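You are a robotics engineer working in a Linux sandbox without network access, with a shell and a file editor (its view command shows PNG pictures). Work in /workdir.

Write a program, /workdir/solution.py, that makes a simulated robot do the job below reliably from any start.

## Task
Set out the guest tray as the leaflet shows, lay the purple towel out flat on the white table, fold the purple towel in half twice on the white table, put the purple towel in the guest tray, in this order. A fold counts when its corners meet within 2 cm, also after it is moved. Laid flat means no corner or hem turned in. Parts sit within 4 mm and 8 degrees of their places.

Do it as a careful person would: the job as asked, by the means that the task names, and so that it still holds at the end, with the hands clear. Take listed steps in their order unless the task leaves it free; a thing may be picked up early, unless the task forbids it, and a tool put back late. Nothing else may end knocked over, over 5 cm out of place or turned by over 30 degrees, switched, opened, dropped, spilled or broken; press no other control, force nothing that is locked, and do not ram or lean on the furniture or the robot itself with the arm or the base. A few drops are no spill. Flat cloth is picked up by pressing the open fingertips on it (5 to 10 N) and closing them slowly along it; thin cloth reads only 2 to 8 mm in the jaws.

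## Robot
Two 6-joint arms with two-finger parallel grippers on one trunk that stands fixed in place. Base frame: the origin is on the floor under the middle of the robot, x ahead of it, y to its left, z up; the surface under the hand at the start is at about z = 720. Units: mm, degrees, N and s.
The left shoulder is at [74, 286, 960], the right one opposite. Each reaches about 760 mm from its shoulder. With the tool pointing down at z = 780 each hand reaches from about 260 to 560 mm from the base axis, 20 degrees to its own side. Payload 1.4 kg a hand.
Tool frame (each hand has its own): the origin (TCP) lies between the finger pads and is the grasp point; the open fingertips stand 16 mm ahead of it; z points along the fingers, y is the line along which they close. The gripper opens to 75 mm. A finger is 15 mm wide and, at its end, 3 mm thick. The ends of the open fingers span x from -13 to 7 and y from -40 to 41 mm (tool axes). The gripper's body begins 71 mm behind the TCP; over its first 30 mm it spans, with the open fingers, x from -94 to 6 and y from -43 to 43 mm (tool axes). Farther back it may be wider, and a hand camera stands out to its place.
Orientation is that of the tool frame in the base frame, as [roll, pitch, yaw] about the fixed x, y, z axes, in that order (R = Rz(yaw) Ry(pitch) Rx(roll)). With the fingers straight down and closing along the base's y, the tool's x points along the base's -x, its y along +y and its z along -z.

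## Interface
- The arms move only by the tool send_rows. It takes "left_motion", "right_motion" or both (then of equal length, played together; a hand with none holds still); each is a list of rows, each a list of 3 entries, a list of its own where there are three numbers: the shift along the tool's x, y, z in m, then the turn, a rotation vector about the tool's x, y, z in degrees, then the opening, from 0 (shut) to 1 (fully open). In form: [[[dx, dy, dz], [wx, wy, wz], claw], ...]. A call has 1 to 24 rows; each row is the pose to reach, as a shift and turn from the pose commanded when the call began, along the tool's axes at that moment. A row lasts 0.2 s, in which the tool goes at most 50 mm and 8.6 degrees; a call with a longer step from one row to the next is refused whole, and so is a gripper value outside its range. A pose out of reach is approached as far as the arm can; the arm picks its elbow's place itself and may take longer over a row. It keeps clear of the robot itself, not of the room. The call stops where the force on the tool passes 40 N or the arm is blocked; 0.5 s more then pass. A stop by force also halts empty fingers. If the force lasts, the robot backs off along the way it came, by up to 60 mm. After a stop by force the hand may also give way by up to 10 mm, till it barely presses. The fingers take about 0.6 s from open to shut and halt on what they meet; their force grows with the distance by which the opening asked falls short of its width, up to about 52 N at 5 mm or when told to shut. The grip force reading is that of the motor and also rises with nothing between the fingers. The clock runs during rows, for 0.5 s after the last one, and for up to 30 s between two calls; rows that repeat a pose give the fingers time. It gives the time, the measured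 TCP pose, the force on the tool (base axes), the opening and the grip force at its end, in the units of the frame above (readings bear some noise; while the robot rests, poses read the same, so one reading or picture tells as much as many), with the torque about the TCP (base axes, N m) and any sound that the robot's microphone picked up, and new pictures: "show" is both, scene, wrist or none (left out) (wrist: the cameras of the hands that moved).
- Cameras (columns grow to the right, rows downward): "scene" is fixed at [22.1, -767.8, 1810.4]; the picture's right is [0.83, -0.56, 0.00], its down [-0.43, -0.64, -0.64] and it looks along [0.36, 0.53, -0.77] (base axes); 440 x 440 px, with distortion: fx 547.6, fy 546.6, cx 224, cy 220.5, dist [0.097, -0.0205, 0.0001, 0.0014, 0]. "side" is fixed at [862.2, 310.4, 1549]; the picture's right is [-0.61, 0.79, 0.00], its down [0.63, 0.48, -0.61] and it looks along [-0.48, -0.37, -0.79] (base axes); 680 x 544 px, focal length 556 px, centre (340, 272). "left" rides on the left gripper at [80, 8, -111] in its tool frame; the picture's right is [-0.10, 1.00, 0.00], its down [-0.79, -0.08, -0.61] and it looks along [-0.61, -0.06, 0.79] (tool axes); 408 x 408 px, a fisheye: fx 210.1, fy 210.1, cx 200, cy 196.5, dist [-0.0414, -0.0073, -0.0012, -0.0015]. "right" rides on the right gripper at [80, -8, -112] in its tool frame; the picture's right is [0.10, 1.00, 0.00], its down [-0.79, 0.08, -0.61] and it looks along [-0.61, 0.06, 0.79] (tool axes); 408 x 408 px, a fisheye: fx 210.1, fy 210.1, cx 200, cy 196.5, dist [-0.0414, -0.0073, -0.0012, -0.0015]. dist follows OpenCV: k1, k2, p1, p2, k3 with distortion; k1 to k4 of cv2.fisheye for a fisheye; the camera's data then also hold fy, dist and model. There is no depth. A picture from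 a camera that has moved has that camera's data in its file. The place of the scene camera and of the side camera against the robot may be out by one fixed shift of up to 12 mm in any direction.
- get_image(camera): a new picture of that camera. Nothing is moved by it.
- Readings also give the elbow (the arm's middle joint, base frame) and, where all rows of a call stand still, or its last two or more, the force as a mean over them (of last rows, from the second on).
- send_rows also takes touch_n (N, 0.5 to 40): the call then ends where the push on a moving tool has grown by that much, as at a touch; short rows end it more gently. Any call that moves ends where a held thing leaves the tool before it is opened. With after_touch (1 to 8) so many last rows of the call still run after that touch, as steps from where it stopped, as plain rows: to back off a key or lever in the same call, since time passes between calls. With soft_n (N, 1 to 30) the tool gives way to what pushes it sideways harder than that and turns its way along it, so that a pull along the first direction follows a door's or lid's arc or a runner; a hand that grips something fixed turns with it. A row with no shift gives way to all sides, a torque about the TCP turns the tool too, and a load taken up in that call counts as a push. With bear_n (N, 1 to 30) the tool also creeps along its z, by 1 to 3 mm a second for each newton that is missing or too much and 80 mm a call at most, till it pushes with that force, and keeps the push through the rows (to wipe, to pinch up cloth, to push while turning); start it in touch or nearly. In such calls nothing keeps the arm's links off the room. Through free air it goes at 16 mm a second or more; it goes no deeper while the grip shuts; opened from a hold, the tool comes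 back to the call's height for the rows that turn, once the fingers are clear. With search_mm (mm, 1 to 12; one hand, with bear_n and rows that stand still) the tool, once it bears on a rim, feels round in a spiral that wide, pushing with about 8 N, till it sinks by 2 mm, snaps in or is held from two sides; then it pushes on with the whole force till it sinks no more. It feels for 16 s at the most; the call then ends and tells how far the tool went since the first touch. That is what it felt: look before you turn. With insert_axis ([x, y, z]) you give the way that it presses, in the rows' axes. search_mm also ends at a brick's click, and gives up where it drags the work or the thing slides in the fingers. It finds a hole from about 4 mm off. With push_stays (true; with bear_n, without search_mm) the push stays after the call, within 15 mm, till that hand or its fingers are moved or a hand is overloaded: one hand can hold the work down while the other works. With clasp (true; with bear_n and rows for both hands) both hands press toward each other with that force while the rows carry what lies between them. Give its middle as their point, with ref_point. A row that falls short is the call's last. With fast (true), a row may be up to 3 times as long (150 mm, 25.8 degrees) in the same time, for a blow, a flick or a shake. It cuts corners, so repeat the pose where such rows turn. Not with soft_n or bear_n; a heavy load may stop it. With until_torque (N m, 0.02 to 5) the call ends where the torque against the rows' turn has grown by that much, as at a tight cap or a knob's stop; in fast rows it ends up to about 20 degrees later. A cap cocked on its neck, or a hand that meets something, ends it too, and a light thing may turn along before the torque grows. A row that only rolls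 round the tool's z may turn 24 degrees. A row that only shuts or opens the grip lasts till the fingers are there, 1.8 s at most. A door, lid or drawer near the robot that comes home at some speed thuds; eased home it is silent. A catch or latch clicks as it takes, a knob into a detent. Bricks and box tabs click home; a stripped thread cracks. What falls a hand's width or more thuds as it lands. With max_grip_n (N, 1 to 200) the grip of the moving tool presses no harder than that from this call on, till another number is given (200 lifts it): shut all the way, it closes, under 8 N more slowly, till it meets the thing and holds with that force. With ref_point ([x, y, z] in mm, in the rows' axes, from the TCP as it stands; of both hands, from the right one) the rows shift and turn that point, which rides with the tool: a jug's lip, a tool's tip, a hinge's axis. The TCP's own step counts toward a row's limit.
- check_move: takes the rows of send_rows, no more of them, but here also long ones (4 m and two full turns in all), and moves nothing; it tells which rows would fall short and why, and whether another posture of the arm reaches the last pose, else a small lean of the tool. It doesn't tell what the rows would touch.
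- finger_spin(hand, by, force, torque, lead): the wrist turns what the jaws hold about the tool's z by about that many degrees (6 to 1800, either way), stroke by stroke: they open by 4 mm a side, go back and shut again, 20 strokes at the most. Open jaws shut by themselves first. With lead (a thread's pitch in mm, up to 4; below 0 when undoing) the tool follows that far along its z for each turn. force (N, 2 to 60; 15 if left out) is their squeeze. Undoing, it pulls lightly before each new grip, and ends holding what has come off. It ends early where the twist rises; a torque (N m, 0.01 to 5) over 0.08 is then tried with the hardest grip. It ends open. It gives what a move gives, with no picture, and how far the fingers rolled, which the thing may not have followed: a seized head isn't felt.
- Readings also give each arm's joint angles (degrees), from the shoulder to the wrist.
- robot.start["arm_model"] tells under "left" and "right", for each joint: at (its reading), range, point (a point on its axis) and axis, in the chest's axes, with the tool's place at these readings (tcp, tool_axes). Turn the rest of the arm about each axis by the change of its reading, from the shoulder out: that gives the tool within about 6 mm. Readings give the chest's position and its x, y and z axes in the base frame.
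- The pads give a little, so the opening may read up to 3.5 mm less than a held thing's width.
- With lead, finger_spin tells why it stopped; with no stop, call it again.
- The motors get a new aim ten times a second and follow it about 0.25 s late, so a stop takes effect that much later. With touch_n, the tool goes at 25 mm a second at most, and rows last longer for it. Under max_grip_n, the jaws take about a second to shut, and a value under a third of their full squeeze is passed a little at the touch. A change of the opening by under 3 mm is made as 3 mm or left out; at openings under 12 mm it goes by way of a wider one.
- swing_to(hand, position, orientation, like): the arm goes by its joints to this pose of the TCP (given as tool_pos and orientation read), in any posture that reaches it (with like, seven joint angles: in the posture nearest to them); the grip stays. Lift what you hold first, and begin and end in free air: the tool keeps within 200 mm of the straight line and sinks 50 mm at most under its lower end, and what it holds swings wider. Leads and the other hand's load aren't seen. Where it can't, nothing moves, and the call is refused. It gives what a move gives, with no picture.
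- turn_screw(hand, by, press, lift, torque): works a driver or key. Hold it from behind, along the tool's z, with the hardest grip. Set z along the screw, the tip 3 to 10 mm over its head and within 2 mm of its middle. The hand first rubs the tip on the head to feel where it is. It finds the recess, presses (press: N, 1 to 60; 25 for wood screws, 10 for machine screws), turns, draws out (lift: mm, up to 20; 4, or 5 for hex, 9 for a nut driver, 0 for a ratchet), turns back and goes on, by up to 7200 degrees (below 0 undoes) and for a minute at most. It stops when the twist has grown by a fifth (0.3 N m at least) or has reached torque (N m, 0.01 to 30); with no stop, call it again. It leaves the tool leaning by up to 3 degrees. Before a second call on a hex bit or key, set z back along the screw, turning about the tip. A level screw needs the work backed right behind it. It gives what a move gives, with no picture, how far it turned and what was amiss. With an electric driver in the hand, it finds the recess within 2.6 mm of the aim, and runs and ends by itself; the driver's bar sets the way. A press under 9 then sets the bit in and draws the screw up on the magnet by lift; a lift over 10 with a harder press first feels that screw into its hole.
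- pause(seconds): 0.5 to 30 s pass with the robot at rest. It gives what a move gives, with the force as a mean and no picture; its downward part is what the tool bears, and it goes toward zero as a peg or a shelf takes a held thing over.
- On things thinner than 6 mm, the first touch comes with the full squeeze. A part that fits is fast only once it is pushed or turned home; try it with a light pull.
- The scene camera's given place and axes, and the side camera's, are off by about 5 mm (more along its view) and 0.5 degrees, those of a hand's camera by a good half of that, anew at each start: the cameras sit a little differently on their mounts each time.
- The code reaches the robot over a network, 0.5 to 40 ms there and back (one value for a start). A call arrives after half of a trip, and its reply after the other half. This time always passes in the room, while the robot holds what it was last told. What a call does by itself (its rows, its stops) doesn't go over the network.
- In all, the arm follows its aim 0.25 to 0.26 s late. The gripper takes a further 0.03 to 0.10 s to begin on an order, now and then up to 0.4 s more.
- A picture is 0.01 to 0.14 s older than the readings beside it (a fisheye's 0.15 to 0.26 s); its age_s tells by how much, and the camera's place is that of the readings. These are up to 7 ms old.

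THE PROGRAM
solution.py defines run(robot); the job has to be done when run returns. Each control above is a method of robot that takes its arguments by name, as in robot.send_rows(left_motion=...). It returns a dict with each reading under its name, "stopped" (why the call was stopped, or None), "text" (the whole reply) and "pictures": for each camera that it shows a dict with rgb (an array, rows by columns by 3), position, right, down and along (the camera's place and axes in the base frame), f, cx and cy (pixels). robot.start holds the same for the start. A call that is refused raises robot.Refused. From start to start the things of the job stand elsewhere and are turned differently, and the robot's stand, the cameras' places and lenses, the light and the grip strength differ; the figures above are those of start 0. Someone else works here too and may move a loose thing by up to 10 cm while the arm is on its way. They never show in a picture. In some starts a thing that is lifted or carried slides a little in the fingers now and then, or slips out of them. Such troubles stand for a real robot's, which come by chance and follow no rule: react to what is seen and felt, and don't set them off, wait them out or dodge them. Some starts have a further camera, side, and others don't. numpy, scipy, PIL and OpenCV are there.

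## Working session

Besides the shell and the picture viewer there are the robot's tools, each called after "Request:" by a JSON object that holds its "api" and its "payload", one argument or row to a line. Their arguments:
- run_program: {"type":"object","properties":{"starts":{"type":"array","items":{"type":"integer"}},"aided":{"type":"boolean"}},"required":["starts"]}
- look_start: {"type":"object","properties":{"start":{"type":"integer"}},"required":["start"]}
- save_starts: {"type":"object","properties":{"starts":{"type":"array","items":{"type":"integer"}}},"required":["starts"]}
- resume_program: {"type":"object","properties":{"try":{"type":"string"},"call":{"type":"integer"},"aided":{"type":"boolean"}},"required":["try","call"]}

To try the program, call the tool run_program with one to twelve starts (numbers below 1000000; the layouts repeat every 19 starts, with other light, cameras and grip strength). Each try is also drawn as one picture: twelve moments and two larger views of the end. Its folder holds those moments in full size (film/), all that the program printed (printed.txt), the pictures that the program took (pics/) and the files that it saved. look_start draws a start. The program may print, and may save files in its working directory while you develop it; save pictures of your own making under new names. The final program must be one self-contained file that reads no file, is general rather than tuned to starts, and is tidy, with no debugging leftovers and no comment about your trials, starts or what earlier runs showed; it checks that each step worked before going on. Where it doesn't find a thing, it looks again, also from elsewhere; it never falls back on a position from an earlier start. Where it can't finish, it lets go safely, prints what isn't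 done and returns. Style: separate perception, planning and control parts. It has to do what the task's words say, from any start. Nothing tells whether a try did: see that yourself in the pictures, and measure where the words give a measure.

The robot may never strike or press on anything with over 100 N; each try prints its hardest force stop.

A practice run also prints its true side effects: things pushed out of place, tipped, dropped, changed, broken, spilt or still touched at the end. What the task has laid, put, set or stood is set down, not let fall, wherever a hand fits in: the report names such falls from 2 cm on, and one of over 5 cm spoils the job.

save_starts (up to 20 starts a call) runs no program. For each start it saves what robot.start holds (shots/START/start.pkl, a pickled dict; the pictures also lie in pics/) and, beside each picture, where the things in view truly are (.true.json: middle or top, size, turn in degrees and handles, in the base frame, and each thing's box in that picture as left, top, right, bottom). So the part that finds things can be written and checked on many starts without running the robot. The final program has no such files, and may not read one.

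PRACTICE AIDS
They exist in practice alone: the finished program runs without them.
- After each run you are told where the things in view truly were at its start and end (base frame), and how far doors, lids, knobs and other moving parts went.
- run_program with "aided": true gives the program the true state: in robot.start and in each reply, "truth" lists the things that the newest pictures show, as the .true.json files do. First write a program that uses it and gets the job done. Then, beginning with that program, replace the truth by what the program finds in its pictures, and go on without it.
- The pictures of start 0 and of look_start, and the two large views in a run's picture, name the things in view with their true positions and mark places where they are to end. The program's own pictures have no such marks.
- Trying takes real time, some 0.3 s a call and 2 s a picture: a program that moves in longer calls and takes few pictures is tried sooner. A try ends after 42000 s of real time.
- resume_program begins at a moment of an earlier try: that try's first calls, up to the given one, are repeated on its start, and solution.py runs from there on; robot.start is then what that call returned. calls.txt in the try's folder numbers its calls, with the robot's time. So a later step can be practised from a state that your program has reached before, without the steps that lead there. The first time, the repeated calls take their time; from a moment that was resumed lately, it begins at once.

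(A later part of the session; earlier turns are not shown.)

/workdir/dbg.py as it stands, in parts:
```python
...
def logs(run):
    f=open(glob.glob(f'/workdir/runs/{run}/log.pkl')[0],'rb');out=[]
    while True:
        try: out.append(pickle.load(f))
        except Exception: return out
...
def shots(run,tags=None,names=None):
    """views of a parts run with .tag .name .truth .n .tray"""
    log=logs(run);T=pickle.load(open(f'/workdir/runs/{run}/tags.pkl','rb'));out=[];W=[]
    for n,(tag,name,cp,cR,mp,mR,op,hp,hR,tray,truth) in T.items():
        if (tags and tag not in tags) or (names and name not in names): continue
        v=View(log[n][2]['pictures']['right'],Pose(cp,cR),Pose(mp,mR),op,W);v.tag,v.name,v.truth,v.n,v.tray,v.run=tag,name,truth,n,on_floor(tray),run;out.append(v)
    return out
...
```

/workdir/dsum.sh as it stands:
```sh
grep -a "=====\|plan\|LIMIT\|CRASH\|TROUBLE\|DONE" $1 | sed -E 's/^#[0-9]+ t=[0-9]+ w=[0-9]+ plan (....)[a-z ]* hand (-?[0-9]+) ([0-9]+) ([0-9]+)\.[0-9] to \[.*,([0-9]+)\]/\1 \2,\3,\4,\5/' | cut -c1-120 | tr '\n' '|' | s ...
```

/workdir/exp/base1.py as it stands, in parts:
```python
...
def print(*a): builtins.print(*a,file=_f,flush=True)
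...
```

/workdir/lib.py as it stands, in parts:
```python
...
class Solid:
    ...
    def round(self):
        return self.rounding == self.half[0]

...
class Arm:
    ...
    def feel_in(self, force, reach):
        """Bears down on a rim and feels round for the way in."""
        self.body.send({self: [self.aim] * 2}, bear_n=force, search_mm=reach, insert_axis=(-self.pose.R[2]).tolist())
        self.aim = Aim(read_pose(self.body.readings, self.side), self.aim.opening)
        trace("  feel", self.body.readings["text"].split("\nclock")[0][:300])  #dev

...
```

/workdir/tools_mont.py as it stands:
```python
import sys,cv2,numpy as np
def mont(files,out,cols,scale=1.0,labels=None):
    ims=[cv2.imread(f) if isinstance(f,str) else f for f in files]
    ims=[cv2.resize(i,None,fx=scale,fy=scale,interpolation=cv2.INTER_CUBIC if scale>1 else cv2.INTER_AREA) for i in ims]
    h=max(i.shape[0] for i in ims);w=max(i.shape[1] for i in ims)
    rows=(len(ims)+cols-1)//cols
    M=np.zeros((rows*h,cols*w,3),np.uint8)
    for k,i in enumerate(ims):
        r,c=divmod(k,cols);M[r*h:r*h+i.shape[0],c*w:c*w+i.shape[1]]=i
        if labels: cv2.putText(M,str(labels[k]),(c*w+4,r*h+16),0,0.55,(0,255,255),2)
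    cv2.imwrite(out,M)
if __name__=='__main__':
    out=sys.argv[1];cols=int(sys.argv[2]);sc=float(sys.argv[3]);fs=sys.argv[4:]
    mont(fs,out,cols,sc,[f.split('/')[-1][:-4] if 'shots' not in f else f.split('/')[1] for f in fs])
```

Request:
{"api": "run_program", "payload": {
  "starts": [0,1,3,4,7,8,9,14,15,18],
  "aided": true
}}

```text
start 0: the program ran to its end; ended at 817 s after 453 calls; force stops 0; side effects: none; picture: runs/027_start0/film.png
truly, at the start (base frame, mm): small shampoo bottle middle [465.0, -385.0, 770.0], turned -83.0 degrees; small conditioner bottle middle [530.0, -315.0, 770.0], turned -84.0 degrees; small body wash bottle middle [530.0, -385.0, 770.0], turned -97.0 degrees; small lotion bottle middle [465.0, -315.0, 770.0], turned -97.0 degrees; china soap dish middle [375.0, -323.0, 736.0], turned -88.0 degrees; guest soap middle [290.0, -395.0, 739.0], turned -92.0 degrees; cotton pad jar middle [387.0, -403.0, 756.0], turned -90.0 degrees; wooden jar lid middle [278.0, -320.0, 737.0], turned -88.0 degrees; purple towel middle [584.0, 277.0, 733.0], its own corners [[713.0, 147.0, 727.0], [669.0, 414.0, 723.0], [427.0, 391.0, 725.0], [495.0, 143.0, 723.0]], 53% lying open; white table top [615.0, -260.0, 720.0], turned -90.0 degrees; guest tray top [405.0, -55.0, 734.0], turned -90.0 degrees; green work board middle [395.0, -190.0, 724.0], turned -90.0 degrees; bamboo guest tray middle [405.0, -112.0, 741.0], turned -90.0 degrees; guest tray leaflet middle [755.0, -262.0, 853.0], turned -97.0 degrees
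truly, at the end (base frame, mm): small shampoo bottle middle [502.0, -169.0, 776.0], turned -175.0 degrees; small conditioner bottle middle [440.0, -169.0, 776.0], turned -41.0 degrees; small body wash bottle middle [376.0, -170.0, 776.0], turned 104.0 degrees; small lotion bottle middle [311.0, -170.0, 776.0], turned -91.0 degrees; china soap dish middle [342.0, -222.0, 742.0], turned -90.0 degrees; guest soap middle [344.0, -221.0, 750.0], turned -90.0 degrees; cotton pad jar middle [471.0, -223.0, 762.0], turned -153.0 degrees; wooden jar lid middle [470.0, -223.0, 792.0], turned -108.0 degrees; purple towel middle [584.0, 277.0, 733.0], its own corners [[713.0, 147.0, 727.0], [669.0, 414.0, 723.0], [427.0, 391.0, 725.0], [495.0, 143.0, 723.0]], 53% lying open; white table top [615.0, -260.0, 720.0], turned -90.0 degrees; guest tray top [407.0, -51.0, 734.0], turned -90.0 degrees; green work board middle [396.0, -189.0, 724.0], turned -90.0 degrees; bamboo guest tray middle [407.0, -108.0, 741.0], turned -90.0 degrees; guest tray leaflet middle [755.0, -262.0, 853.0], turned -97.0 degrees
Trying again: the soap dish doesn't sit in its place.
Trying again: the soap dish doesn't sit in its place.
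Trying again: the soap dish doesn't sit in its place.
Trying again: the soap dish doesn't sit in its place.
Trying again: the soap dish doesn't sit in its place.
Trying again: the soap dish doesn't sit in its place.
Trying again: the soap doesn't sit in its place.
Trying again: the soap doesn't sit in its place.

start 1: the program ran to its end; ended at 844 s after 466 calls; force stops 0; side effects: none; picture: runs/027_start1/film.png
truly, at the start (base frame, mm): small shampoo bottle middle [420.0, -409.0, 770.0], turned 45.0 degrees; small conditioner bottle middle [495.0, -301.0, 770.0], turned 177.0 degrees; small body wash bottle middle [480.0, -385.0, 770.0], turned -97.0 degrees; small lotion bottle middle [396.0, -299.0, 770.0], turned -4.0 degrees; china soap dish middle [325.0, -323.0, 736.0], turned -88.0 degrees; guest soap middle [240.0, -395.0, 739.0], turned -92.0 degrees; cotton pad jar middle [337.0, -403.0, 756.0], turned -90.0 degrees; wooden jar lid middle [228.0, -320.0, 737.0], turned -88.0 degrees; purple towel middle [547.0, 276.0, 733.0], its own corners [[581.0, 96.0, 727.0], [695.0, 342.0, 723.0], [482.0, 459.0, 725.0], [399.0, 215.0, 723.0]], 54% lying open; white table top [565.0, -260.0, 720.0], turned -90.0 degrees; guest tray top [355.0, -55.0, 734.0], turned -90.0 degrees; bamboo guest tray middle [355.0, -112.0, 741.0], turned -90.0 degrees; green work board middle [345.0, -190.0, 724.0], turned -90.0 degrees; guest tray leaflet middle [648.0, -135.0, 853.0], turned -89.0 degrees
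truly, at the end (base frame, mm): small shampoo bottle middle [452.0, -167.0, 776.0], turned -122.0 degrees; small conditioner bottle middle [388.0, -167.0, 776.0], turned -169.0 degrees; small body wash bottle middle [324.0, -166.0, 776.0], turned 58.0 degrees; small lotion bottle middle [260.0, -166.0, 776.0], turned 148.0 degrees; china soap dish middle [291.0, -219.0, 742.0], turned -90.0 degrees; guest soap middle [292.0, -221.0, 750.0], turned -90.0 degrees; cotton pad jar middle [337.0, -403.0, 756.0], turned -90.0 degrees; wooden jar lid middle [228.0, -320.0, 737.0], turned -88.0 degrees; purple towel middle [547.0, 276.0, 733.0], its own corners [[581.0, 96.0, 727.0], [695.0, 342.0, 723.0], [482.0, 459.0, 725.0], [399.0, 215.0, 723.0]], 54% lying open; white table top [565.0, -260.0, 720.0], turned -90.0 degrees; guest tray top [357.0, -49.0, 734.0], turned -90.0 degrees; green work board middle [345.0, -189.0, 724.0], turned -90.0 degrees; bamboo guest tray middle [356.0, -106.0, 741.0], turned -90.0 degrees; guest tray leaflet middle [648.0, -135.0, 853.0], turned -89.0 degrees
Trying again: the soap dish doesn't sit in its place.
Trying again: a move of the right hand ended early (stopped in row 4 (right hand): the held thing left the tool; the commanded pose is now the measured one).
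Trying again: the soap dish doesn't sit in its place.
Trying again: the soap dish doesn't sit in its place.
Trying again: the soap dish doesn't sit in its place.
Trying again: the soap dish doesn't sit in its place.
Trying again: a move of the right hand ended early (stopped in row 4 (right hand): the held thing left the tool; the commanded pose is now the measured one).
Trying again: the soap dish isn't where it was.
Trying again: the soap dish doesn't sit in its place.
Trying again: the soap dish doesn't sit in its place.
Trying again: the soap dish isn't in the fingers.
Trying again: the soap dish doesn't sit in its place.
failed, see out.txt

start 3: the program ran to its end; ended at 569 s after 344 calls; force stops 0; side effects: none; picture: runs/027_start3/film.png
truly, at the start (base frame, mm): small shampoo bottle middle [415.0, -535.0, 770.0], turned -83.0 degrees; small conditioner bottle middle [472.0, -473.0, 770.0], turned -117.0 degrees; small body wash bottle middle [494.0, -548.0, 770.0], turned 58.0 degrees; small lotion bottle middle [415.0, -465.0, 770.0], turned -97.0 degrees; china soap dish middle [325.0, -473.0, 736.0], turned -88.0 degrees; guest soap middle [240.0, -545.0, 739.0], turned -92.0 degrees; cotton pad jar middle [308.0, -548.0, 756.0], turned 90.0 degrees; wooden jar lid middle [228.0, -470.0, 737.0], turned -88.0 degrees; purple towel middle [564.0, 101.0, 733.0], its own corners [[630.0, -70.0, 727.0], [698.0, 193.0, 723.0], [467.0, 269.0, 725.0], [429.0, 14.0, 723.0]], 54% lying open; white table top [565.0, -410.0, 720.0], turned -90.0 degrees; guest tray top [355.0, -205.0, 734.0], turned -90.0 degrees; bamboo guest tray middle [355.0, -262.0, 741.0], turned -90.0 degrees; green work board middle [345.0, -340.0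, 724.0], turned -90.0 degrees
truly, at the end (base frame, mm): small shampoo bottle middle [452.0, -322.0, 776.0], turned -81.0 degrees; small conditioner bottle middle [388.0, -323.0, 776.0], turned -120.0 degrees; small body wash bottle middle [325.0, -323.0, 776.0], turned -23.0 degrees; small lotion bottle middle [260.0, -323.0, 776.0], turned -171.0 degrees; china soap dish middle [294.0, -376.0, 742.0], turned -90.0 degrees; guest soap middle [295.0, -376.0, 750.0], turned 91.0 degrees; cotton pad jar middle [420.0, -375.0, 762.0], turned 53.0 degrees; wooden jar lid middle [420.0, -375.0, 792.0], turned -171.0 degrees; purple towel middle [564.0, 101.0, 733.0], its own corners [[630.0, -70.0, 727.0], [698.0, 193.0, 723.0], [467.0, 269.0, 725.0], [429.0, 14.0, 723.0]], 54% lying open; white table top [565.0, -410.0, 720.0], turned -90.0 degrees; guest tray top [356.0, -205.0, 734.0], turned -90.0 degrees; green work board middle [345.0, -340.0, 724.0], turned -90.0 degrees; bamboo guest tray middle [356.0, -262.0, 741.0], turned -90.0 degrees; guest tray leaflet middle [680.0, -424.0, 853.0], turned -94.0 degrees
Trying again: the soap doesn't go into its place.
Trying again: the lid doesn't go into its place.

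start 4: the program ran to its end; ended at 427 s after 264 calls; force stops 0; side effects: none; picture: runs/027_start4/film.png
truly, at the start (base frame, mm): small shampoo bottle middle [416.0, -413.0, 770.0], turned -79.0 degrees; small conditioner bottle middle [493.0, -369.0, 770.0], turned -118.0 degrees; small body wash bottle middle [480.0, -435.0, 770.0], turned -97.0 degrees; small lotion bottle middle [415.0, -365.0, 770.0], turned -97.0 degrees; china soap dish middle [325.0, -373.0, 736.0], turned -88.0 degrees; guest soap middle [240.0, -445.0, 739.0], turned -92.0 degrees; cotton pad jar middle [337.0, -453.0, 756.0], turned -90.0 degrees; wooden jar lid middle [228.0, -370.0, 737.0], turned -88.0 degrees; purple towel middle [539.0, 226.0, 733.0], its own corners [[567.0, 45.0, 727.0], [689.0, 288.0, 723.0], [479.0, 411.0, 725.0], [389.0, 170.0, 723.0]], 54% lying open; white table top [565.0, -310.0, 720.0], turned -90.0 degrees; guest tray top [355.0, -105.0, 734.0], turned -90.0 degrees; bamboo guest tray middle [355.0, -162.0, 741.0], turned -90.0 degrees; green work board middle [345.0, -240.0, 724.0], turned -90.0 degrees
truly, at the end (base frame, mm): small shampoo bottle middle [452.0, -223.0, 776.0], turned 120.0 degrees; small conditioner bottle middle [388.0, -223.0, 776.0], turned -102.0 degrees; small body wash bottle middle [324.0, -223.0, 776.0], turned 56.0 degrees; small lotion bottle middle [260.0, -222.0, 776.0], turned 11.0 degrees; china soap dish middle [293.0, -276.0, 742.0], turned -90.0 degrees; guest soap middle [291.0, -275.0, 750.0], turned -90.0 degrees; cotton pad jar middle [420.0, -274.0, 762.0], turned -128.0 degrees; wooden jar lid middle [419.0, -274.0, 792.0], turned 112.0 degrees; purple towel middle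 [539.0, 226.0, 733.0], its own corners [[567.0, 45.0, 727.0], [689.0, 288.0, 723.0], [479.0, 411.0, 725.0], [389.0, 170.0, 723.0]], 54% lying open; white table top [565.0, -310.0, 720.0], turned -90.0 degrees; guest tray top [355.0, -105.0, 734.0], turned -90.0 degrees; green work board middle [345.0, -240.0, 724.0], turned -90.0 degrees; bamboo guest tray middle [356.0, -162.0, 741.0], turned -90.0 degrees; guest tray leaflet middle [692.0, -210.0, 853.0], turned -85.0 degrees
Trying again: the soap dish doesn't sit in its place.
Trying again: the soap doesn't sit in its place.

start 7: the program ran to its end; ended at 861 s after 477 calls; force stops 0; side effects: none; picture: runs/027_start7/film.png
truly, at the start (base frame, mm): small shampoo bottle middle [402.0, -365.0, 770.0], turned -173.0 degrees; small conditioner bottle middle [480.0, -265.0, 770.0], turned -84.0 degrees; small body wash bottle middle [480.0, -335.0, 770.0], turned -97.0 degrees; small lotion bottle middle [415.0, -265.0, 770.0], turned -97.0 degrees; china soap dish middle [325.0, -273.0, 736.0], turned -88.0 degrees; guest soap middle [240.0, -345.0, 739.0], turned -92.0 degrees; cotton pad jar middle [337.0, -353.0, 756.0], turned -90.0 degrees; wooden jar lid middle [228.0, -270.0, 737.0], turned -88.0 degrees; purple towel middle [464.0, 329.0, 733.0], its own corners [[498.0, 149.0, 727.0], [612.0, 396.0, 723.0], [398.0, 512.0, 725.0], [316.0, 268.0, 723.0]], 54% lying open; white table top [565.0, -210.0, 720.0], turned -90.0 degrees; guest tray top [355.0, -5.0, 734.0], turned -90.0 degrees; bamboo guest tray middle [355.0, -62.0, 741.0], turned -90.0 degrees; green work board middle [345.0, -140.0, 724.0], turned -90.0 degrees
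truly, at the end (base frame, mm): small shampoo bottle middle [452.0, -121.0, 776.0], turned -104.0 degrees; small conditioner bottle middle [389.0, -120.0, 776.0], turned -56.0 degrees; small body wash bottle middle [324.0, -120.0, 776.0], turned 58.0 degrees; small lotion bottle middle [259.0, -120.0, 776.0], turned -3.0 degrees; china soap dish middle [294.0, -174.0, 745.0], turned 90.0 degrees; guest soap middle [240.0, -345.0, 739.0], turned -92.0 degrees; cotton pad jar middle [337.0, -353.0, 756.0], turned -90.0 degrees; wooden jar lid middle [228.0, -270.0, 737.0], turned -88.0 degrees; purple towel middle [464.0, 329.0, 733.0], its own corners [[498.0, 149.0, 727.0], [612.0, 396.0, 723.0], [398.0, 512.0, 725.0], [316.0, 268.0, 723.0]], 54% lying open; white table top [565.0, -210.0, 720.0], turned -90.0 degrees; guest tray top [356.0, -2.0, 734.0], turned -90.0 degrees; green work board middle [345.0, -139.0, 724.0], turned -90.0 degrees; bamboo guest tray middle [356.0, -59.0, 741.0], turned -90.0 degrees; guest tray leaflet middle [671.0, -221.0, 853.0], turned -104.0 degrees
Trying again: the soap dish doesn't sit in its place.
Trying again: the soap dish isn't in the fingers.
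Trying again: the soap dish isn't in the fingers.
Trying again: the soap dish isn't in the fingers.
Trying again: the soap dish isn't in the fingers.
Trying again: the soap dish doesn't sit in its place.
Trying again: the soap dish doesn't sit in its place.
Trying again: the soap dish doesn't sit in its place.
Trying again: the soap dish doesn't sit in its place.
Trying again: the soap dish doesn't sit in its place.
Trying again: the soap dish doesn't sit in its place.
Trying again: the soap dish isn't in the fingers.
Trying again: the soap dish doesn't sit in its place.
failed, see out.txt

start 8: the program ran to its end; ended at 613 s after 325 calls; force stops 0; side effects: none; picture: runs/027_start8/film.png
truly, at the start (base frame, mm): small shampoo bottle middle [415.0, -435.0, 770.0], turned -83.0 degrees; small conditioner bottle middle [480.0, -365.0, 770.0], turned -84.0 degrees; small body wash bottle middle [480.0, -435.0, 770.0], turned -97.0 degrees; small lotion bottle middle [415.0, -365.0, 770.0], turned -97.0 degrees; china soap dish middle [325.0, -373.0, 736.0], turned -88.0 degrees; guest soap middle [266.0, -464.0, 739.0], turned 86.0 degrees; cotton pad jar middle [337.0, -453.0, 756.0], turned -90.0 degrees; wooden jar lid middle [228.0, -370.0, 737.0], turned -88.0 degrees; purple towel middle [510.0, 218.0, 733.0], its own corners [[566.0, 43.0, 727.0], [649.0, 301.0, 723.0], [423.0, 392.0, 725.0], [370.0, 139.0, 723.0]], 54% lying open; white table top [565.0, -310.0, 720.0], turned -90.0 degrees; guest tray top [355.0, -105.0, 734.0], turned -90.0 degrees; green work board middle [345.0, -240.0, 724.0], turned -90.0 degrees; bamboo guest tray middle [355.0, -162.0, 741.0], turned -90.0 degrees; guest tray leaflet middle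 [675.0, -307.0, 853.0], turned -103.0 degrees
truly, at the end (base frame, mm): small shampoo bottle middle [452.0, -223.0, 776.0], turned 125.0 degrees; small conditioner bottle middle [388.0, -223.0, 776.0], turned -54.0 degrees; small body wash bottle middle [324.0, -223.0, 776.0], turned -96.0 degrees; small lotion bottle middle [260.0, -223.0, 776.0], turned 5.0 degrees; china soap dish middle [292.0, -276.0, 742.0], turned -90.0 degrees; guest soap middle [291.0, -276.0, 750.0], turned 90.0 degrees; cotton pad jar middle [419.0, -275.0, 762.0], turned -136.0 degrees; wooden jar lid middle [228.0, -370.0, 737.0], turned -88.0 degrees; purple towel middle [510.0, 218.0, 733.0], its own corners [[566.0, 43.0, 727.0], [649.0, 301.0, 723.0], [423.0, 392.0, 725.0], [370.0, 139.0, 723.0]], 54% lying open; white table top [565.0, -310.0, 720.0], turned -90.0 degrees; guest tray top [356.0, -105.0, 734.0], turned -90.0 degrees; green work board middle [345.0, -240.0, 724.0], turned -90.0 degrees; bamboo guest tray middle [356.0, -162.0, 741.0], turned -90.0 degrees; guest tray leaflet middle [675.0, -307.0, 853.0], turned -103.0 degrees
Trying again: the soap dish doesn't sit in its place.
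Trying again: a move of the right hand ended early (right hand out of reach, approached as far as the arm can).
Trying again: a move of the right hand ended early (right hand out of reach, approached as far as the arm can).
Trying again: a move of the right hand ended early (right hand out of reach, approached as far as the arm can).
Trying again: a move of the right hand ended early (right hand out of reach, approached as far as the arm can).
Trying again: a move of the right hand ended early (right hand out of reach, approached as far as the arm can).
Trying again: a move of the right hand ended early (right hand out of reach, approached as far as the arm can).
Trying again: a move of the right hand ended early (right hand out of reach, approached as far as the arm can).
Trying again: a move of the right hand ended early (right hand out of reach, approached as far as the arm can).
Trying again: a move of the right hand ended early (right hand out of reach, approached as far as the arm can).
Trying again: a move of the right hand ended early (right hand out of reach, approached as far as the arm can).
failed, see out.txt

start 9: the program ran to its end; ended at 782 s after 443 calls; force stops 0; side effects: none; picture: runs/027_start9/film.png
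truly, at the start (base frame, mm): small shampoo bottle middle [515.0, -335.0, 770.0], turned -83.0 degrees; small conditioner bottle middle [580.0, -265.0, 770.0], turned -84.0 degrees; small body wash bottle middle [580.0, -335.0, 770.0], turned -97.0 degrees; small lotion bottle middle [515.0, -265.0, 770.0], turned -97.0 degrees; china soap dish middle [425.0, -273.0, 736.0], turned -88.0 degrees; guest soap middle [367.0, -366.0, 739.0], turned 102.0 degrees; cotton pad jar middle [437.0, -353.0, 756.0], turned -90.0 degrees; wooden jar lid middle [328.0, -270.0, 737.0], turned -88.0 degrees; purple towel middle [586.0, 359.0, 733.0], its own corners [[662.0, 192.0, 727.0], [714.0, 458.0, 723.0], [479.0, 522.0, 725.0], [456.0, 265.0, 723.0]], 54% lying open; guest tray top [455.0, -5.0, 734.0], turned -90.0 degrees; bamboo guest tray middle [455.0, -62.0, 741.0], turned -90.0 degrees; green work board middle [445.0, -140.0, 724.0], turned -90.0 degrees
truly, at the end (base frame, mm): small shampoo bottle middle [552.0, -122.0, 776.0], turned -53.0 degrees; small conditioner bottle middle [488.0, -122.0, 776.0], turned -5.0 degrees; small body wash bottle middle [423.0, -122.0, 776.0], turned -25.0 degrees; small lotion bottle middle [359.0, -121.0, 776.0], turned -81.0 degrees; china soap dish middle [390.0, -176.0, 742.0], turned 90.0 degrees; guest soap middle [391.0, -178.0, 750.0], turned -90.0 degrees; cotton pad jar middle [518.0, -174.0, 762.0], turned 168.0 degrees; wooden jar lid middle [518.0, -174.0, 792.0], turned 170.0 degrees; purple towel middle [586.0, 359.0, 733.0], its own corners [[662.0, 192.0, 727.0], [714.0, 458.0, 723.0], [479.0, 522.0, 725.0], [456.0, 265.0, 723.0]], 54% lying open; white table top [665.0, -210.0, 720.0], turned -90.0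 degrees; guest tray top [456.0, -4.0, 734.0], turned -90.0 degrees; green work board middle [445.0, -140.0, 724.0], turned -90.0 degrees; guest tray leaflet middle [742.0, -105.0, 853.0], turned -89.0 degrees; bamboo guest tray middle [456.0, -61.0, 741.0], turned -90.0 degrees
Trying again: the soap dish doesn't sit in its place.
Trying again: the soap dish doesn't sit in its place.
Trying again: the soap dish doesn't sit in its place.
Trying again: the soap isn't where it was.
Trying again: the jar doesn't sit in its place.
Trying again: the jar doesn't sit in its place.
Trying again: the jar doesn't sit in its place.
Trying again: the lid doesn't sit in its place.
Trying again: the lid isn't where it was.
Trying again: the lid isn't where it was.
Trying again: the jar isn't where it was.
failed, see out.txt

start 14: the program ran to its end; ended at 825 s after 426 calls; force stops 0; side effects: gt tray is still touched; gt dish is still touched; picture: runs/027_start14/film.png
truly, at the start (base frame, mm): small shampoo bottle middle [415.0, -435.0, 770.0], turned -83.0 degrees; small conditioner bottle middle [473.0, -402.0, 770.0], turned 173.0 degrees; small body wash bottle middle [472.0, -470.0, 770.0], turned -104.0 degrees; small lotion bottle middle [415.0, -365.0, 770.0], turned -97.0 degrees; china soap dish middle [325.0, -373.0, 736.0], turned -88.0 degrees; guest soap middle [258.0, -442.0, 739.0], turned 81.0 degrees; cotton pad jar middle [337.0, -453.0, 756.0], turned -90.0 degrees; wooden jar lid middle [228.0, -370.0, 737.0], turned -88.0 degrees; purple towel middle [519.0, 215.0, 733.0], its own corners [[580.0, 42.0, 727.0], [655.0, 303.0, 723.0], [426.0, 386.0, 725.0], [382.0, 131.0, 723.0]], 54% lying open; white table top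 [565.0, -310.0, 720.0], turned -90.0 degrees; guest tray top [355.0, -105.0, 734.0], turned -90.0 degrees; bamboo guest tray middle [355.0, -162.0, 741.0], turned -90.0 degrees; green work board middle [345.0, -240.0, 724.0], turned -90.0 degrees
truly, at the end (base frame, mm): small shampoo bottle middle [452.0, -221.0, 776.0], turned 119.0 degrees; small conditioner bottle middle [389.0, -220.0, 776.0], turned -14.0 degrees; small body wash bottle middle [324.0, -220.0, 776.0], turned -109.0 degrees; small lotion bottle middle [260.0, -219.0, 776.0], turned -4.0 degrees; china soap dish middle [458.0, -415.0, 745.0], turned -91.0 degrees; guest soap middle [258.0, -442.0, 739.0], turned 81.0 degrees; cotton pad jar middle [337.0, -453.0, 756.0], turned -90.0 degrees; wooden jar lid middle [228.0, -370.0, 737.0], turned -88.0 degrees; purple towel middle [519.0, 215.0, 733.0], its own corners [[580.0, 42.0, 727.0], [655.0, 303.0, 723.0], [426.0, 386.0, 725.0], [382.0, 131.0, 723.0]], 54% lying open; white table top [565.0, -310.0, 720.0], turned -90.0 degrees; guest tray top [357.0, -102.0, 734.0], turned -90.0 degrees; green work board middle [345.0, -239.0, 724.0], turned -90.0 degrees; guest tray leaflet middle [674.0, -218.0, 853.0], turned -103.0 degrees; bamboo guest tray middle [356.0, -159.0, 741.0], turned -90.0 degrees
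Trying again: the soap dish doesn't sit in its place.
Trying again: the fingers met something at the soap dish.
Trying again: the fingers met something at the soap dish.
Trying again: the soap dish doesn't sit in its place.
Trying again: the soap dish doesn't sit in its place.
Trying again: the soap dish doesn't sit in its place.
Trying again: the soap dish doesn't sit in its place.
Trying again: the soap dish doesn't sit in its place.
Trying again: a move of the right hand ended early (right hand out of reach, approached as far as the arm can).
failed, see out.txt

start 15: the program ran to its end; ended at 478 s after 277 calls; force stops 0; side effects: none; picture: runs/027_start15/film.png
truly, at the start (base frame, mm): small shampoo bottle middle [465.0, -485.0, 770.0], turned -83.0 degrees; small conditioner bottle middle [536.0, -403.0, 770.0], turned 105.0 degrees; small body wash bottle middle [531.0, -505.0, 770.0], turned 138.0 degrees; small lotion bottle middle [448.0, -434.0, 770.0], turned -6.0 degrees; china soap dish middle [375.0, -423.0, 736.0], turned -88.0 degrees; guest soap middle [290.0, -495.0, 739.0], turned -92.0 degrees; cotton pad jar middle [387.0, -503.0, 756.0], turned -90.0 degrees; wooden jar lid middle [278.0, -420.0, 737.0], turned -88.0 degrees; purple towel middle [588.0, 177.0, 733.0], its own corners [[658.0, 8.0, 727.0], [719.0, 272.0, 723.0], [486.0, 343.0, 725.0], [455.0, 87.0, 723.0]], 54% lying open; white table top [615.0, -360.0, 720.0], turned -90.0 degrees; guest tray top [405.0, -155.0, 734.0], turned -90.0 degrees; bamboo guest tray middle [405.0, -212.0, 741.0], turned -90.0 degrees; green work board middle [395.0, -290.0, 724.0], turned -90.0 degrees
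truly, at the end (base frame, mm): small shampoo bottle middle [502.0, -273.0, 776.0], turned 10.0 degrees; small conditioner bottle middle [437.0, -273.0, 776.0], turned 12.0 degrees; small body wash bottle middle [373.0, -273.0, 776.0], turned -131.0 degrees; small lotion bottle middle [310.0, -273.0, 776.0], turned 100.0 degrees; china soap dish middle [341.0, -325.0, 742.0], turned -90.0 degrees; guest soap middle [339.0, -324.0, 750.0], turned -90.0 degrees; cotton pad jar middle [470.0, -327.0, 762.0], turned -135.0 degrees; wooden jar lid middle [471.0, -326.0, 792.0], turned -106.0 degrees; purple towel middle [588.0, 177.0, 733.0], its own corners [[658.0, 8.0, 727.0], [719.0, 272.0, 723.0], [486.0, 343.0, 725.0], [455.0, 87.0, 723.0]], 54% lying open; white table top [615.0, -360.0, 720.0], turned -90.0 degrees; guest tray top [406.0, -155.0, 734.0], turned -90.0 degrees; green work board middle [395.0, -290.0, 724.0], turned -90.0 degrees; bamboo guest tray middle [406.0, -212.0, 741.0], turned -90.0 degrees; guest tray leaflet middle [736.0, -355.0, 853.0], turned -75.0 degrees
Trying again: a move of the right hand ended early (stopped in row 1 (right hand): the held thing left the tool; the commanded pose is now the measured one).
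Trying again: the lid doesn't go into its place.

start 18: the program ran to its end; ended at 303 s after 164 calls; force stops 0; side effects: none; picture: runs/027_start18/film.png
truly, at the start (base frame, mm): small shampoo bottle middle [428.0, -343.0, 770.0], turned 45.0 degrees; small conditioner bottle middle [480.0, -265.0, 770.0], turned -84.0 degrees; small body wash bottle middle [491.0, -368.0, 770.0], turned 47.0 degrees; small lotion bottle middle [415.0, -265.0, 770.0], turned -97.0 degrees; china soap dish middle [325.0, -273.0, 736.0], turned -88.0 degrees; guest soap middle [272.0, -354.0, 739.0], turned -6.0 degrees; cotton pad jar middle [337.0, -353.0, 756.0], turned -90.0 degrees; wooden jar lid middle [228.0, -270.0, 737.0], turned -88.0 degrees; purple towel middle [481.0, 336.0, 733.0], its own corners [[573.0, 177.0, 727.0], [598.0, 447.0, 723.0], [358.0, 486.0, 725.0], [362.0, 228.0, 723.0]], 53% lying open; white table top [565.0, -210.0, 720.0], turned -90.0 degrees; guest tray top [355.0, -5.0, 734.0], turned -90.0 degrees; bamboo guest tray middle [355.0, -62.0, 741.0], turned -90.0 degrees; green work board middle [345.0, -140.0, 724.0], turned -90.0 degrees; guest tray leaflet middle [646.0, -248.0, 853.0], turned -88.0 degrees
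truly, at the end (base frame, mm): small shampoo bottle middle [452.0, -122.0, 776.0], turned 152.0 degrees; small conditioner bottle middle [388.0, -123.0, 776.0], turned 5.0 degrees; small body wash bottle middle [532.0, -359.0, 757.0], turned 71.0 degrees; small lotion bottle middle [415.0, -265.0, 770.0], turned -97.0 degrees; china soap dish middle [325.0, -273.0, 736.0], turned -88.0 degrees; guest soap middle [272.0, -354.0, 739.0], turned -6.0 degrees; cotton pad jar middle [337.0, -353.0, 756.0], turned -90.0 degrees; wooden jar lid middle [228.0, -270.0, 737.0], turned -88.0 degrees; purple towel middle [481.0, 336.0, 733.0], its own corners [[573.0, 177.0, 727.0], [598.0, 447.0, 723.0], [358.0, 486.0, 725.0], [362.0, 228.0, 723.0]], 53% lying open; white table top [565.0, -210.0, 720.0], turned -90.0 degrees; guest tray top [355.0, -5.0, 734.0], turned -90.0 degrees; green work board middle [345.0, -140.0, 724.0], turned -90.0 degrees; bamboo guest tray middle [355.0, -62.0, 741.0], turned -90.0 degrees; guest tray leaflet middle [647.0, -247.0, 853.0], turned -88.0 degrees
Trying again: a move of the right hand ended early (stopped in row 6 (right hand): the held thing left the tool; the commanded pose is now the measured one).
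Trying again: the fingers have no room at the body wash bottle.
Trying again: the fingers have no room at the body wash bottle.
Trying again: the fingers have no room at the body wash bottle.
Trying again: the fingers have no room at the body wash bottle.
Trying again: the fingers have no room at the body wash bottle.
Trying again: the fingers have no room at the body wash bottle.
Trying again: the fingers have no room at the body wash bottle.
Trying again: the fingers have no room at the body wash bottle.
Trying again: the fingers have no room at the body wash bottle.
Trying again: the fingers have no room at the body wash bottle.
Trying again: the fingers have no room at the body wash bottle.
Trying again: the fingers have no room at the body wash bottle.
Trying again: the fingers have no room at the body wash bottle.
Trying again: the fingers have no room at the body wash bottle.
Trying again: the fingers have no room at the body wash bottle.
failed, see out.txt
```

```bash
cd /workdir; grep -a -v "locate\|stopped in row.*force on the tool changed" runs/027_start0/out.txt | sed -E 's/ t=[0-9]+ w=[0-9]+//' | cut -c1-260 | head -85
```

```text
#10 taught
#14 plan shampoo bottle hand -2 0 60.0 to [501,-174,734]
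#16   watch shampoo bottle [0,7,0] | err [0,0,1] seat [-36,-212,-6] tilt 0
#18   watch shampoo bottle [1,0,0] | err [0,0,1] seat [-36,-212,-6] tilt 0
#24 shut 29.3 [-3,5,9] | err [0,-1,0] seat [-36,-210,-6] tilt 0
#27   load 73 108 [-2,1,444] | err [1,0,0] seat [0,0,48] tilt 1
#29   load 73 108 [-2,1,443] | err [0,0,0] seat [-2,0,16] tilt 1
#32 down 14.0 | err [-4,-1,3] seat [2,2,13] tilt 2
#33   feel clock: 72.2
left_tool_pos: [325.9,334.8,929.4]
left_orientation: [179.6,7.5,-179.9]
left_force: [0.2,-0.4,-1.2]
left_mean force: [0.06,-0.07,0.02]
left_wrist_torque: [-0.04,-0.03,-0.03]
left_gripper_width: 75.1
left_grasp_force: 0.1
left_joint angles: [-6.7,2.8,0.0,112.4,57.2,89.5,-6
#33 felt 12.8 | err [-4,-1,3] seat [2,2,12] tilt 3
#34   load 70 108 [-4,2,445] | err [0,-1,-1] seat [2,2,12] tilt 3
#36   load 71 108 [-3,2,443] | err [-1,-1,0] seat [0,2,12] tilt 2
#38   load 73 108 [-3,2,441] | err [0,0,0] seat [-2,0,16] tilt 0
#41 down 0.3 | err [-1,0,16] seat [-1,0,0] tilt 0
#42   load 65 99 [-17,3,475] | err [0,-2,-3] seat [-1,0,0] tilt 0
#43 open 44.4 | err [0,-4,-3] seat [0,2,0] tilt 0
#45 check 113 161 | err [-1,-1,0] seat [0,2,0] tilt 0
#45   seat shampoo bottle [-8,-1,-8] 0 -88
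#45 plan conditioner bottle hand 45 8 60.0 to [437,-174,734]
#48   watch conditioner bottle [-10,-1,0] | err [0,0,0] seat [93,-142,-6] tilt 0
#50   watch conditioner bottle [-1,2,0] | err [0,0,0] seat [93,-142,-6] tilt 0
#54 shut 29.3 [-1,5,27] | err [1,-1,-1] seat [92,-140,-6] tilt 0
#57   load 59 109 [50,2,420] | err [0,-1,1] seat [1,2,45] tilt 1
#59   load 62 109 [51,2,414] | err [-1,-2,2] seat [0,0,17] tilt 1
#62 down 16.3 | err [-5,-4,6] seat [4,2,13] tilt 2
#63   feel clock: 126.5
left_tool_pos: [325.9,334.9,929.4]
left_orientation: [179.6,7.5,-179.9]
left_force: [0.8,-0.1,0.5]
left_mean force: [-0.01,0.02,0.02]
left_wrist_torque: [0.01,0.0,0.0]
left_gripper_width: 75.1
left_grasp_force: 0.0
left_joint angles: [-6.7,2.8,0.0,112.4,57.2,89.5,-6.5]
l
#63 felt 15.7 | err [-5,-3,6] seat [3,2,13] tilt 2
#64   load 58 108 [45,2,415] | err [-1,-2,2] seat [3,2,13] tilt 2
#66   load 57 108 [45,1,416] | err [0,-2,2] seat [-3,0,13] tilt 2
#68   load 58 110 [45,1,416] | err [0,-1,2] seat [-2,0,18] tilt 2
#71 down 2.7 | err [-2,-3,20] seat [0,2,0] tilt 2
#72   feel clock: 150.8
left_tool_pos: [325.9,334.8,929.4]
left_orientation: [179.6,7.5,-179.9]
left_force: [0.0,0.4,-0.1]
left_mean force: [0.12,-0.05,0.03]
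left_wrist_torque: [-0.01,-0.02,0.04]
left_gripper_width: 75.1
left_grasp_force: 0.0
left_joint angles: [-6.7,2.8,0.0,112.4,57.2,89.5,-6.
#72 felt 1.7 | err [-2,-2,20] seat [0,0,0] tilt 1
#73   load 57 109 [27,1,419] | err [-1,-1,1] seat [0,0,0] tilt 1
#74 open 44.4 | err [-2,0,2] seat [1,2,0] tilt 0
#76 check 108 166 | err [-1,0,0] seat [1,2,0] tilt 0
#76   seat conditioner bottle [19,11,-6] 1 47
#76 plan body wash bottle hand -116 0 60.0 to [373,-174,734]
#79   watch body wash bottle [-12,-5,0] | err [-2,0,0] seat [156,-212,-6] tilt 0
#81   watch body wash bottle [2,-1,0] | err [-1,0,0] seat [156,-212,-6] tilt 0
#86 shut 29.3 [-7,-18,39] | err [2,-1,-1] seat [153,-210,-6] tilt 0
#90   load 82 102 [-14,3,421] | err [-1,-1,0] seat [5,8,42] tilt 1
#92   load 85 105 [-16,4,429] | err [0,0,-1] seat [-1,2,17] tilt 1
#95 down -0.4 | err [-2,1,17] seat [1,0,0] tilt 0
#96   load 64 103 [-17,4,426] | err [0,0,0] seat [1,0,0] tilt 0
#97 open 44.1 | err [-1,0,0] seat [1,0,0] tilt 0
#99 check 116 160 | err [-1,0,-2] seat [1,0,0] tilt 0
#99   seat body wash bottle [11,12,-28] 0 27
#99 plan lotion bottle hand 1 0 60.0 to [309,-174,734]
#101   lost jar 31 150
#101   watch lotion bottle [4,-5,0] | err [-1,-1,1] seat [155,-142,-6] tilt 0
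#103   watch lotion bottle [-2,2,0] | err [-1,0,0] seat [155,-142,-6] tilt 0
#109 shut 29.3 [0,1,4] | err [-1,0,-1] seat [155,-142,-6] tilt 0
#112   load 63 107 [-8,1,447] | err [-1,0,1] seat [5,6,43] tilt 0
#114   load 66 109 [-11,1,452] | err [-1,0,1] seat [0,2,18] tilt 0
#116 down 0.8 | err [-1,1,19] seat [0,0,0] tilt 1
#117   load 61 108 [-13,0,447] | err [-1,-1,1] seat [0,0,0] tilt 1
#118 open 44.4 | err [-2,-1,2] seat [0,0,0] tilt 0
#120 check 111 156 | err [-1,-1,0] seat [0,0,0] tilt 0
#120   seat lotion bottle [-8,-6,-1] 1 -2
```

```bash
cd /workdir; cat > t75.py <<'E'
from dbg import *
import sys,collections
C=collections.Counter()
for k in (0,1,3,4,7,8,9,14,15,18):
    log=logs(f'027_start{k}');last=0
    for n,(name,kw,res) in enumerate(log):
        if 'search_mm' in kw:
            ex={a:b for a,b in res.items() if not a.startswith(('left_','right_','chest','clock','text','pictures','truth'))}
            if k in(0,3) and n<150: print(k,n,round(res['clock']-last,1),ex,res['right_force'])
            import re
            C[re.sub(r'[-0-9.]+','#',str(ex))[:330]]+=1
        last=res.get('clock',last)
for a,b in C.most_common(): print(b,a)
E
python t75.py; for k in 0 1 3 4 7 8 9 14 15 18; do echo; echo -n "$k: "; grep -a " plan \| down \| felt \|TROUBLE\| check \|  load" runs/027_start$k/out.txt | awk '{ if ($4=="plan") printf "\n  %s%s ", substr($5,1,4), ($6=="dish"?"D":""); else if ($4=="load") {l=$(NF-2)} else if ($4=="TROUBLE") printf "TR "; else if ($4=="down") printf "%s>d%s ",l,$(NF-2); else printf "%s%s ", substr($4,1,1), $(NF-2)}' | head -9; done
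```

```text
0 33 18.1 {'stopped': None, "right joints allow a turn about the tool's z of": [10.0, -220.0], 'the right tool went since the first touch': [-0.1, -0.7, -0.4]} [-1.6, -0.9, 4.7]
0 63 17.9 {'stopped': None, "right joints allow a turn about the tool's z of": [190.0, -40.0], 'the right tool went since the first touch': [0.1, -0.9, -0.4]} [0.0, -0.1, 4.8]
0 72 17.5 {'stopped': None, "right joints allow a turn about the tool's z of": [190.0, -50.0], 'the right tool went since the first touch': [0.1, -0.9, -0.4]} [0.6, 0.5, 5.4]
3 71 17.5 {'stopped': None, "right joints allow a turn about the tool's z of": [120.0, -120.0], 'the right tool went since the first touch': [-0.2, -0.5, -0.1]} [1.8, -1.2, 5.7]
3 95 14.2 {'stopped': 'stopped in row 2 (right hand): it sank and bears again, or is held from two sides; the commanded pose is now the measured one', "right joints allow a turn about the tool's z of": [40.0, -210.0], 'the right tool went since the first touch': [-4.4, 4.5, -12.7], 'stopped in row 2 (right hand)': 'it sank and bears again, or is held from two sides; the commanded pose is now the measured one'} [0.1, 0.6, 2.1]
71 {'stopped': None, "right joints allow a turn about the tool's z of": [#, #], 'the right tool went since the first touch': [#, #, #]}
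10 {'stopped': None, "right joints allow a turn about the tool's z of": [#, #], 'the right tool went since the first touch': [#, #, #], 'head pan, tilt': [#, #]}
3 {'stopped': 'stopped in row # (right hand): it sank and bears again, or is held from two sides; the commanded pose is now the measured one', "right joints allow a turn about the tool's z of": [#, #], 'the right tool went since the first touch': [#, #, #], 'stopped in row # (right hand)': 'it sank and bears again, or is held from
2 {'stopped': 'stopped in row # (right hand): it sank and bears again, or is held from two sides; the commanded pose is now the measured one', "right joints allow a turn about the tool's z of": [#, #], 'the right tool went since the first touch': [#, #, #], 'head pan, tilt': [#, #], 'stopped in row # (right hand)': 'it sank and be
1 {'stopped': None, 'right hand out of reach, approached as far as the arm can': 'row # (row #: joint # at its end (# is at the shoulder); short by # mm and # degrees)', "right joints allow a turn about the tool's z of": [#, #], 'the right tool went since the first touch': [#, #, #]}

0: 
  sham [-2,0,16]>d[2,2,13] f[2,2,12] [-2,0,16]>d[-1,0,0] c[0,2,0] 
  cond [0,0,17]>d[4,2,13] f[3,2,13] [-2,0,18]>d[0,2,0] f[0,0,0] c[1,2,0] 
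  body [-1,2,17]>d[1,0,0] c[1,0,0] 
  loti [0,2,18]>d[0,0,0] c[0,0,0] 
  soapD [-1,1,11]>d[0,1,0] c[0,1,0] TR 
  soapD 
  soapD [0,6,7]>d[0,6,5] f[0,2,4] c[-1,2,0] TR 
  soapD [2,2,7]>d[1,2,3] f[3,0,0] c[0,1,0] TR 

1: 
  sham [-1,2,20]>d[0,0,0] c[-1,0,0] 
  cond [1,-2,16]>d[1,0,3] c[1,0,0] 
  body [2,0,20]>d[3,2,13] f[4,0,13] [-1,0,12]>d[1,0,0] c[1,0,0] 
  loti [-1,-2,18]>d[1,0,0] c[1,0,0] 
  soapD [-2,-1,8]>d[4,0,3] f[4,1,1] c[3,1,0] TR 
  soapD TR 
  soapD 
  soapD [-2,-1,9]>d[3,2,5] f[5,1,0] c[-1,0,0] TR 

3: 
  sham [0,0,20]>d[0,2,0] c[-1,2,0] 
  cond [-1,0,18]>d[0,0,0] c[-1,0,0] 
  body [-2,0,20]>d[4,0,13] f[4,-2,13] [0,0,20]>d[0,0,0] c[0,0,0] 
  loti [-2,2,17]>d[3,0,13] f[-2,4,0] c[0,0,0] 
  soapD [-1,0,10]>d[1,-1,0] c[1,-1,0] 
  soap [161,-158,-11]>d[168,-167,-11] [166,-165,-9]>d[163,-162,-11] [167,-164,-7]>d[166,-163,-11] [166,-163,-9]>d[163,-161,-11] TR [168,-164,-4]>d[165,-162,-11] 
  soap [0,3,18]>d[6,-3,10] f[6,-6,6] [-1,0,17]>d[2,0,1] c[3,0,0] 
  jar [-2,1,17]>d[4,0,11] f[4,-1,10] [-4,1,18]>d[2,-1,11] f[3,-2,8] [-9,2,19]>d[-1,2,0] c[-1,1,0] 

4: 
  sham [-1,0,17]>d[-1,2,0] f[0,0,0] c[0,0,0] 
  cond [1,0,19]>d[1,0,0] c[1,0,0] 
  body [0,2,18]>d[0,0,0] c[1,0,0] 
  loti [0,-2,24]>d[1,0,0] c[1,0,0] 
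  soapD [0,0,10]>d[1,0,0] c[1,0,0] TR 
  soapD [-1,0,10]>d[3,1,1] c[3,1,0] 
  soap [0,1,18]>d[0,3,4] f[2,-1,1] c[-5,-1,0] TR 
  loti 

7: 
  sham [-1,2,18]>d[0,-2,4] c[0,0,0] 
  cond [0,-2,22]>d[1,0,0] c[1,0,0] 
  body [-1,0,19]>d[0,0,0] c[0,0,0] 
  loti [-2,0,18]>d[0,0,0] c[-1,0,0] 
  soapD [0,0,8]>d[2,0,3] f[3,1,0] c[-1,0,0] TR 
  soapD 
  soapD TR 
  soapD 

8: 
  sham [0,2,18]>d[4,0,14] f[4,0,13] [1,-2,18]>d[1,0,0] c[1,0,0] 
  cond [-1,0,18]>d[6,0,14] f[5,0,13] [0,2,22]>d[0,0,0] c[0,0,0] 
  body [-2,-2,19]>d[2,0,14] f[3,0,11] [2,-2,19]>d[-1,0,0] c[-1,0,0] 
  loti [-1,0,19]>d[4,4,14] f[4,2,13] [4,4,22]>d[0,0,0] c[-1,0,0] 
  soapD [-2,1,10]>d[5,2,5] f[6,1,0] c[3,1,0] TR 
  soapD 
  soapD [-1,1,10]>d[-1,0,4] f[0,0,0] c[0,0,0] 
  soap [-2,1,17]>d[-1,0,0] c[-1,0,0] 

9: 
  sham [-2,0,21]>d[0,0,0] c[0,0,0] 
  cond [-1,0,18]>d[1,0,0] c[1,0,0] 
  body [-1,0,19]>d[0,0,0] c[0,0,0] 
  loti [0,0,18]>d[4,4,14] f[5,2,13] [-2,4,18]>d[-1,2,0] f[-1,0,0] c[0,0,0] 
  soapD [0,1,9]>d[0,2,4] f[1,2,0] c[-1,1,0] TR 
  soapD [-1,3,7]>d[6,6,5] f[6,3,4] c[2,3,5] TR 
  soapD 
  soapD 

14: 
  sham [-1,0,19]>d[4,-2,13] f[4,-2,13] [1,0,20]>d[5,0,14] f[6,0,13] [2,2,21]>d[1,0,0] c[1,0,0] 
  cond [0,0,18]>d[2,0,0] c[0,0,0] 
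  body [-1,-2,18]>d[3,0,14] f[3,0,13] [-1,0,19]>d[0,0,0] f[1,0,0] c[1,0,0] 
  loti [-1,0,18]>d[4,4,14] f[-2,2,0] c[-1,0,0] 
  soapD [-1,-1,9]>d[-2,0,2] f[0,0,0] c[-4,0,0] TR 
  soapD 
  soapD TR 
  soapD 

15: 
  sham [-1,2,18]>d[1,0,0] c[1,0,0] 
  cond [-1,0,19]>d[-1,0,0] c[-1,0,0] 
  body [0,0,19]>d[0,0,0] c[0,0,0] 
  loti [-1,0,20]>d[5,2,14] f[4,2,13] [3,4,19]>d[-1,2,0] f[0,0,0] c[0,0,0] 
  soapD [1,0,9]>d[0,1,0] c[0,1,0] 
  soap TR [-51,-170,-11]>d[-51,-170,-11] 
  soap [-1,1,18]>d[-2,1,0] c[-2,1,0] 
  jar [1,0,16]>d[-1,2,0] c[0,1,0] 

18: 
  sham [0,2,17]>d[0,2,0] c[0,2,0] 
  cond [0,0,17]>d[1,0,0] f[1,0,0] c[1,0,0] 
  body TR TR TR TR TR TR TR TR TR TR TR TR TR TR TR TR 
```

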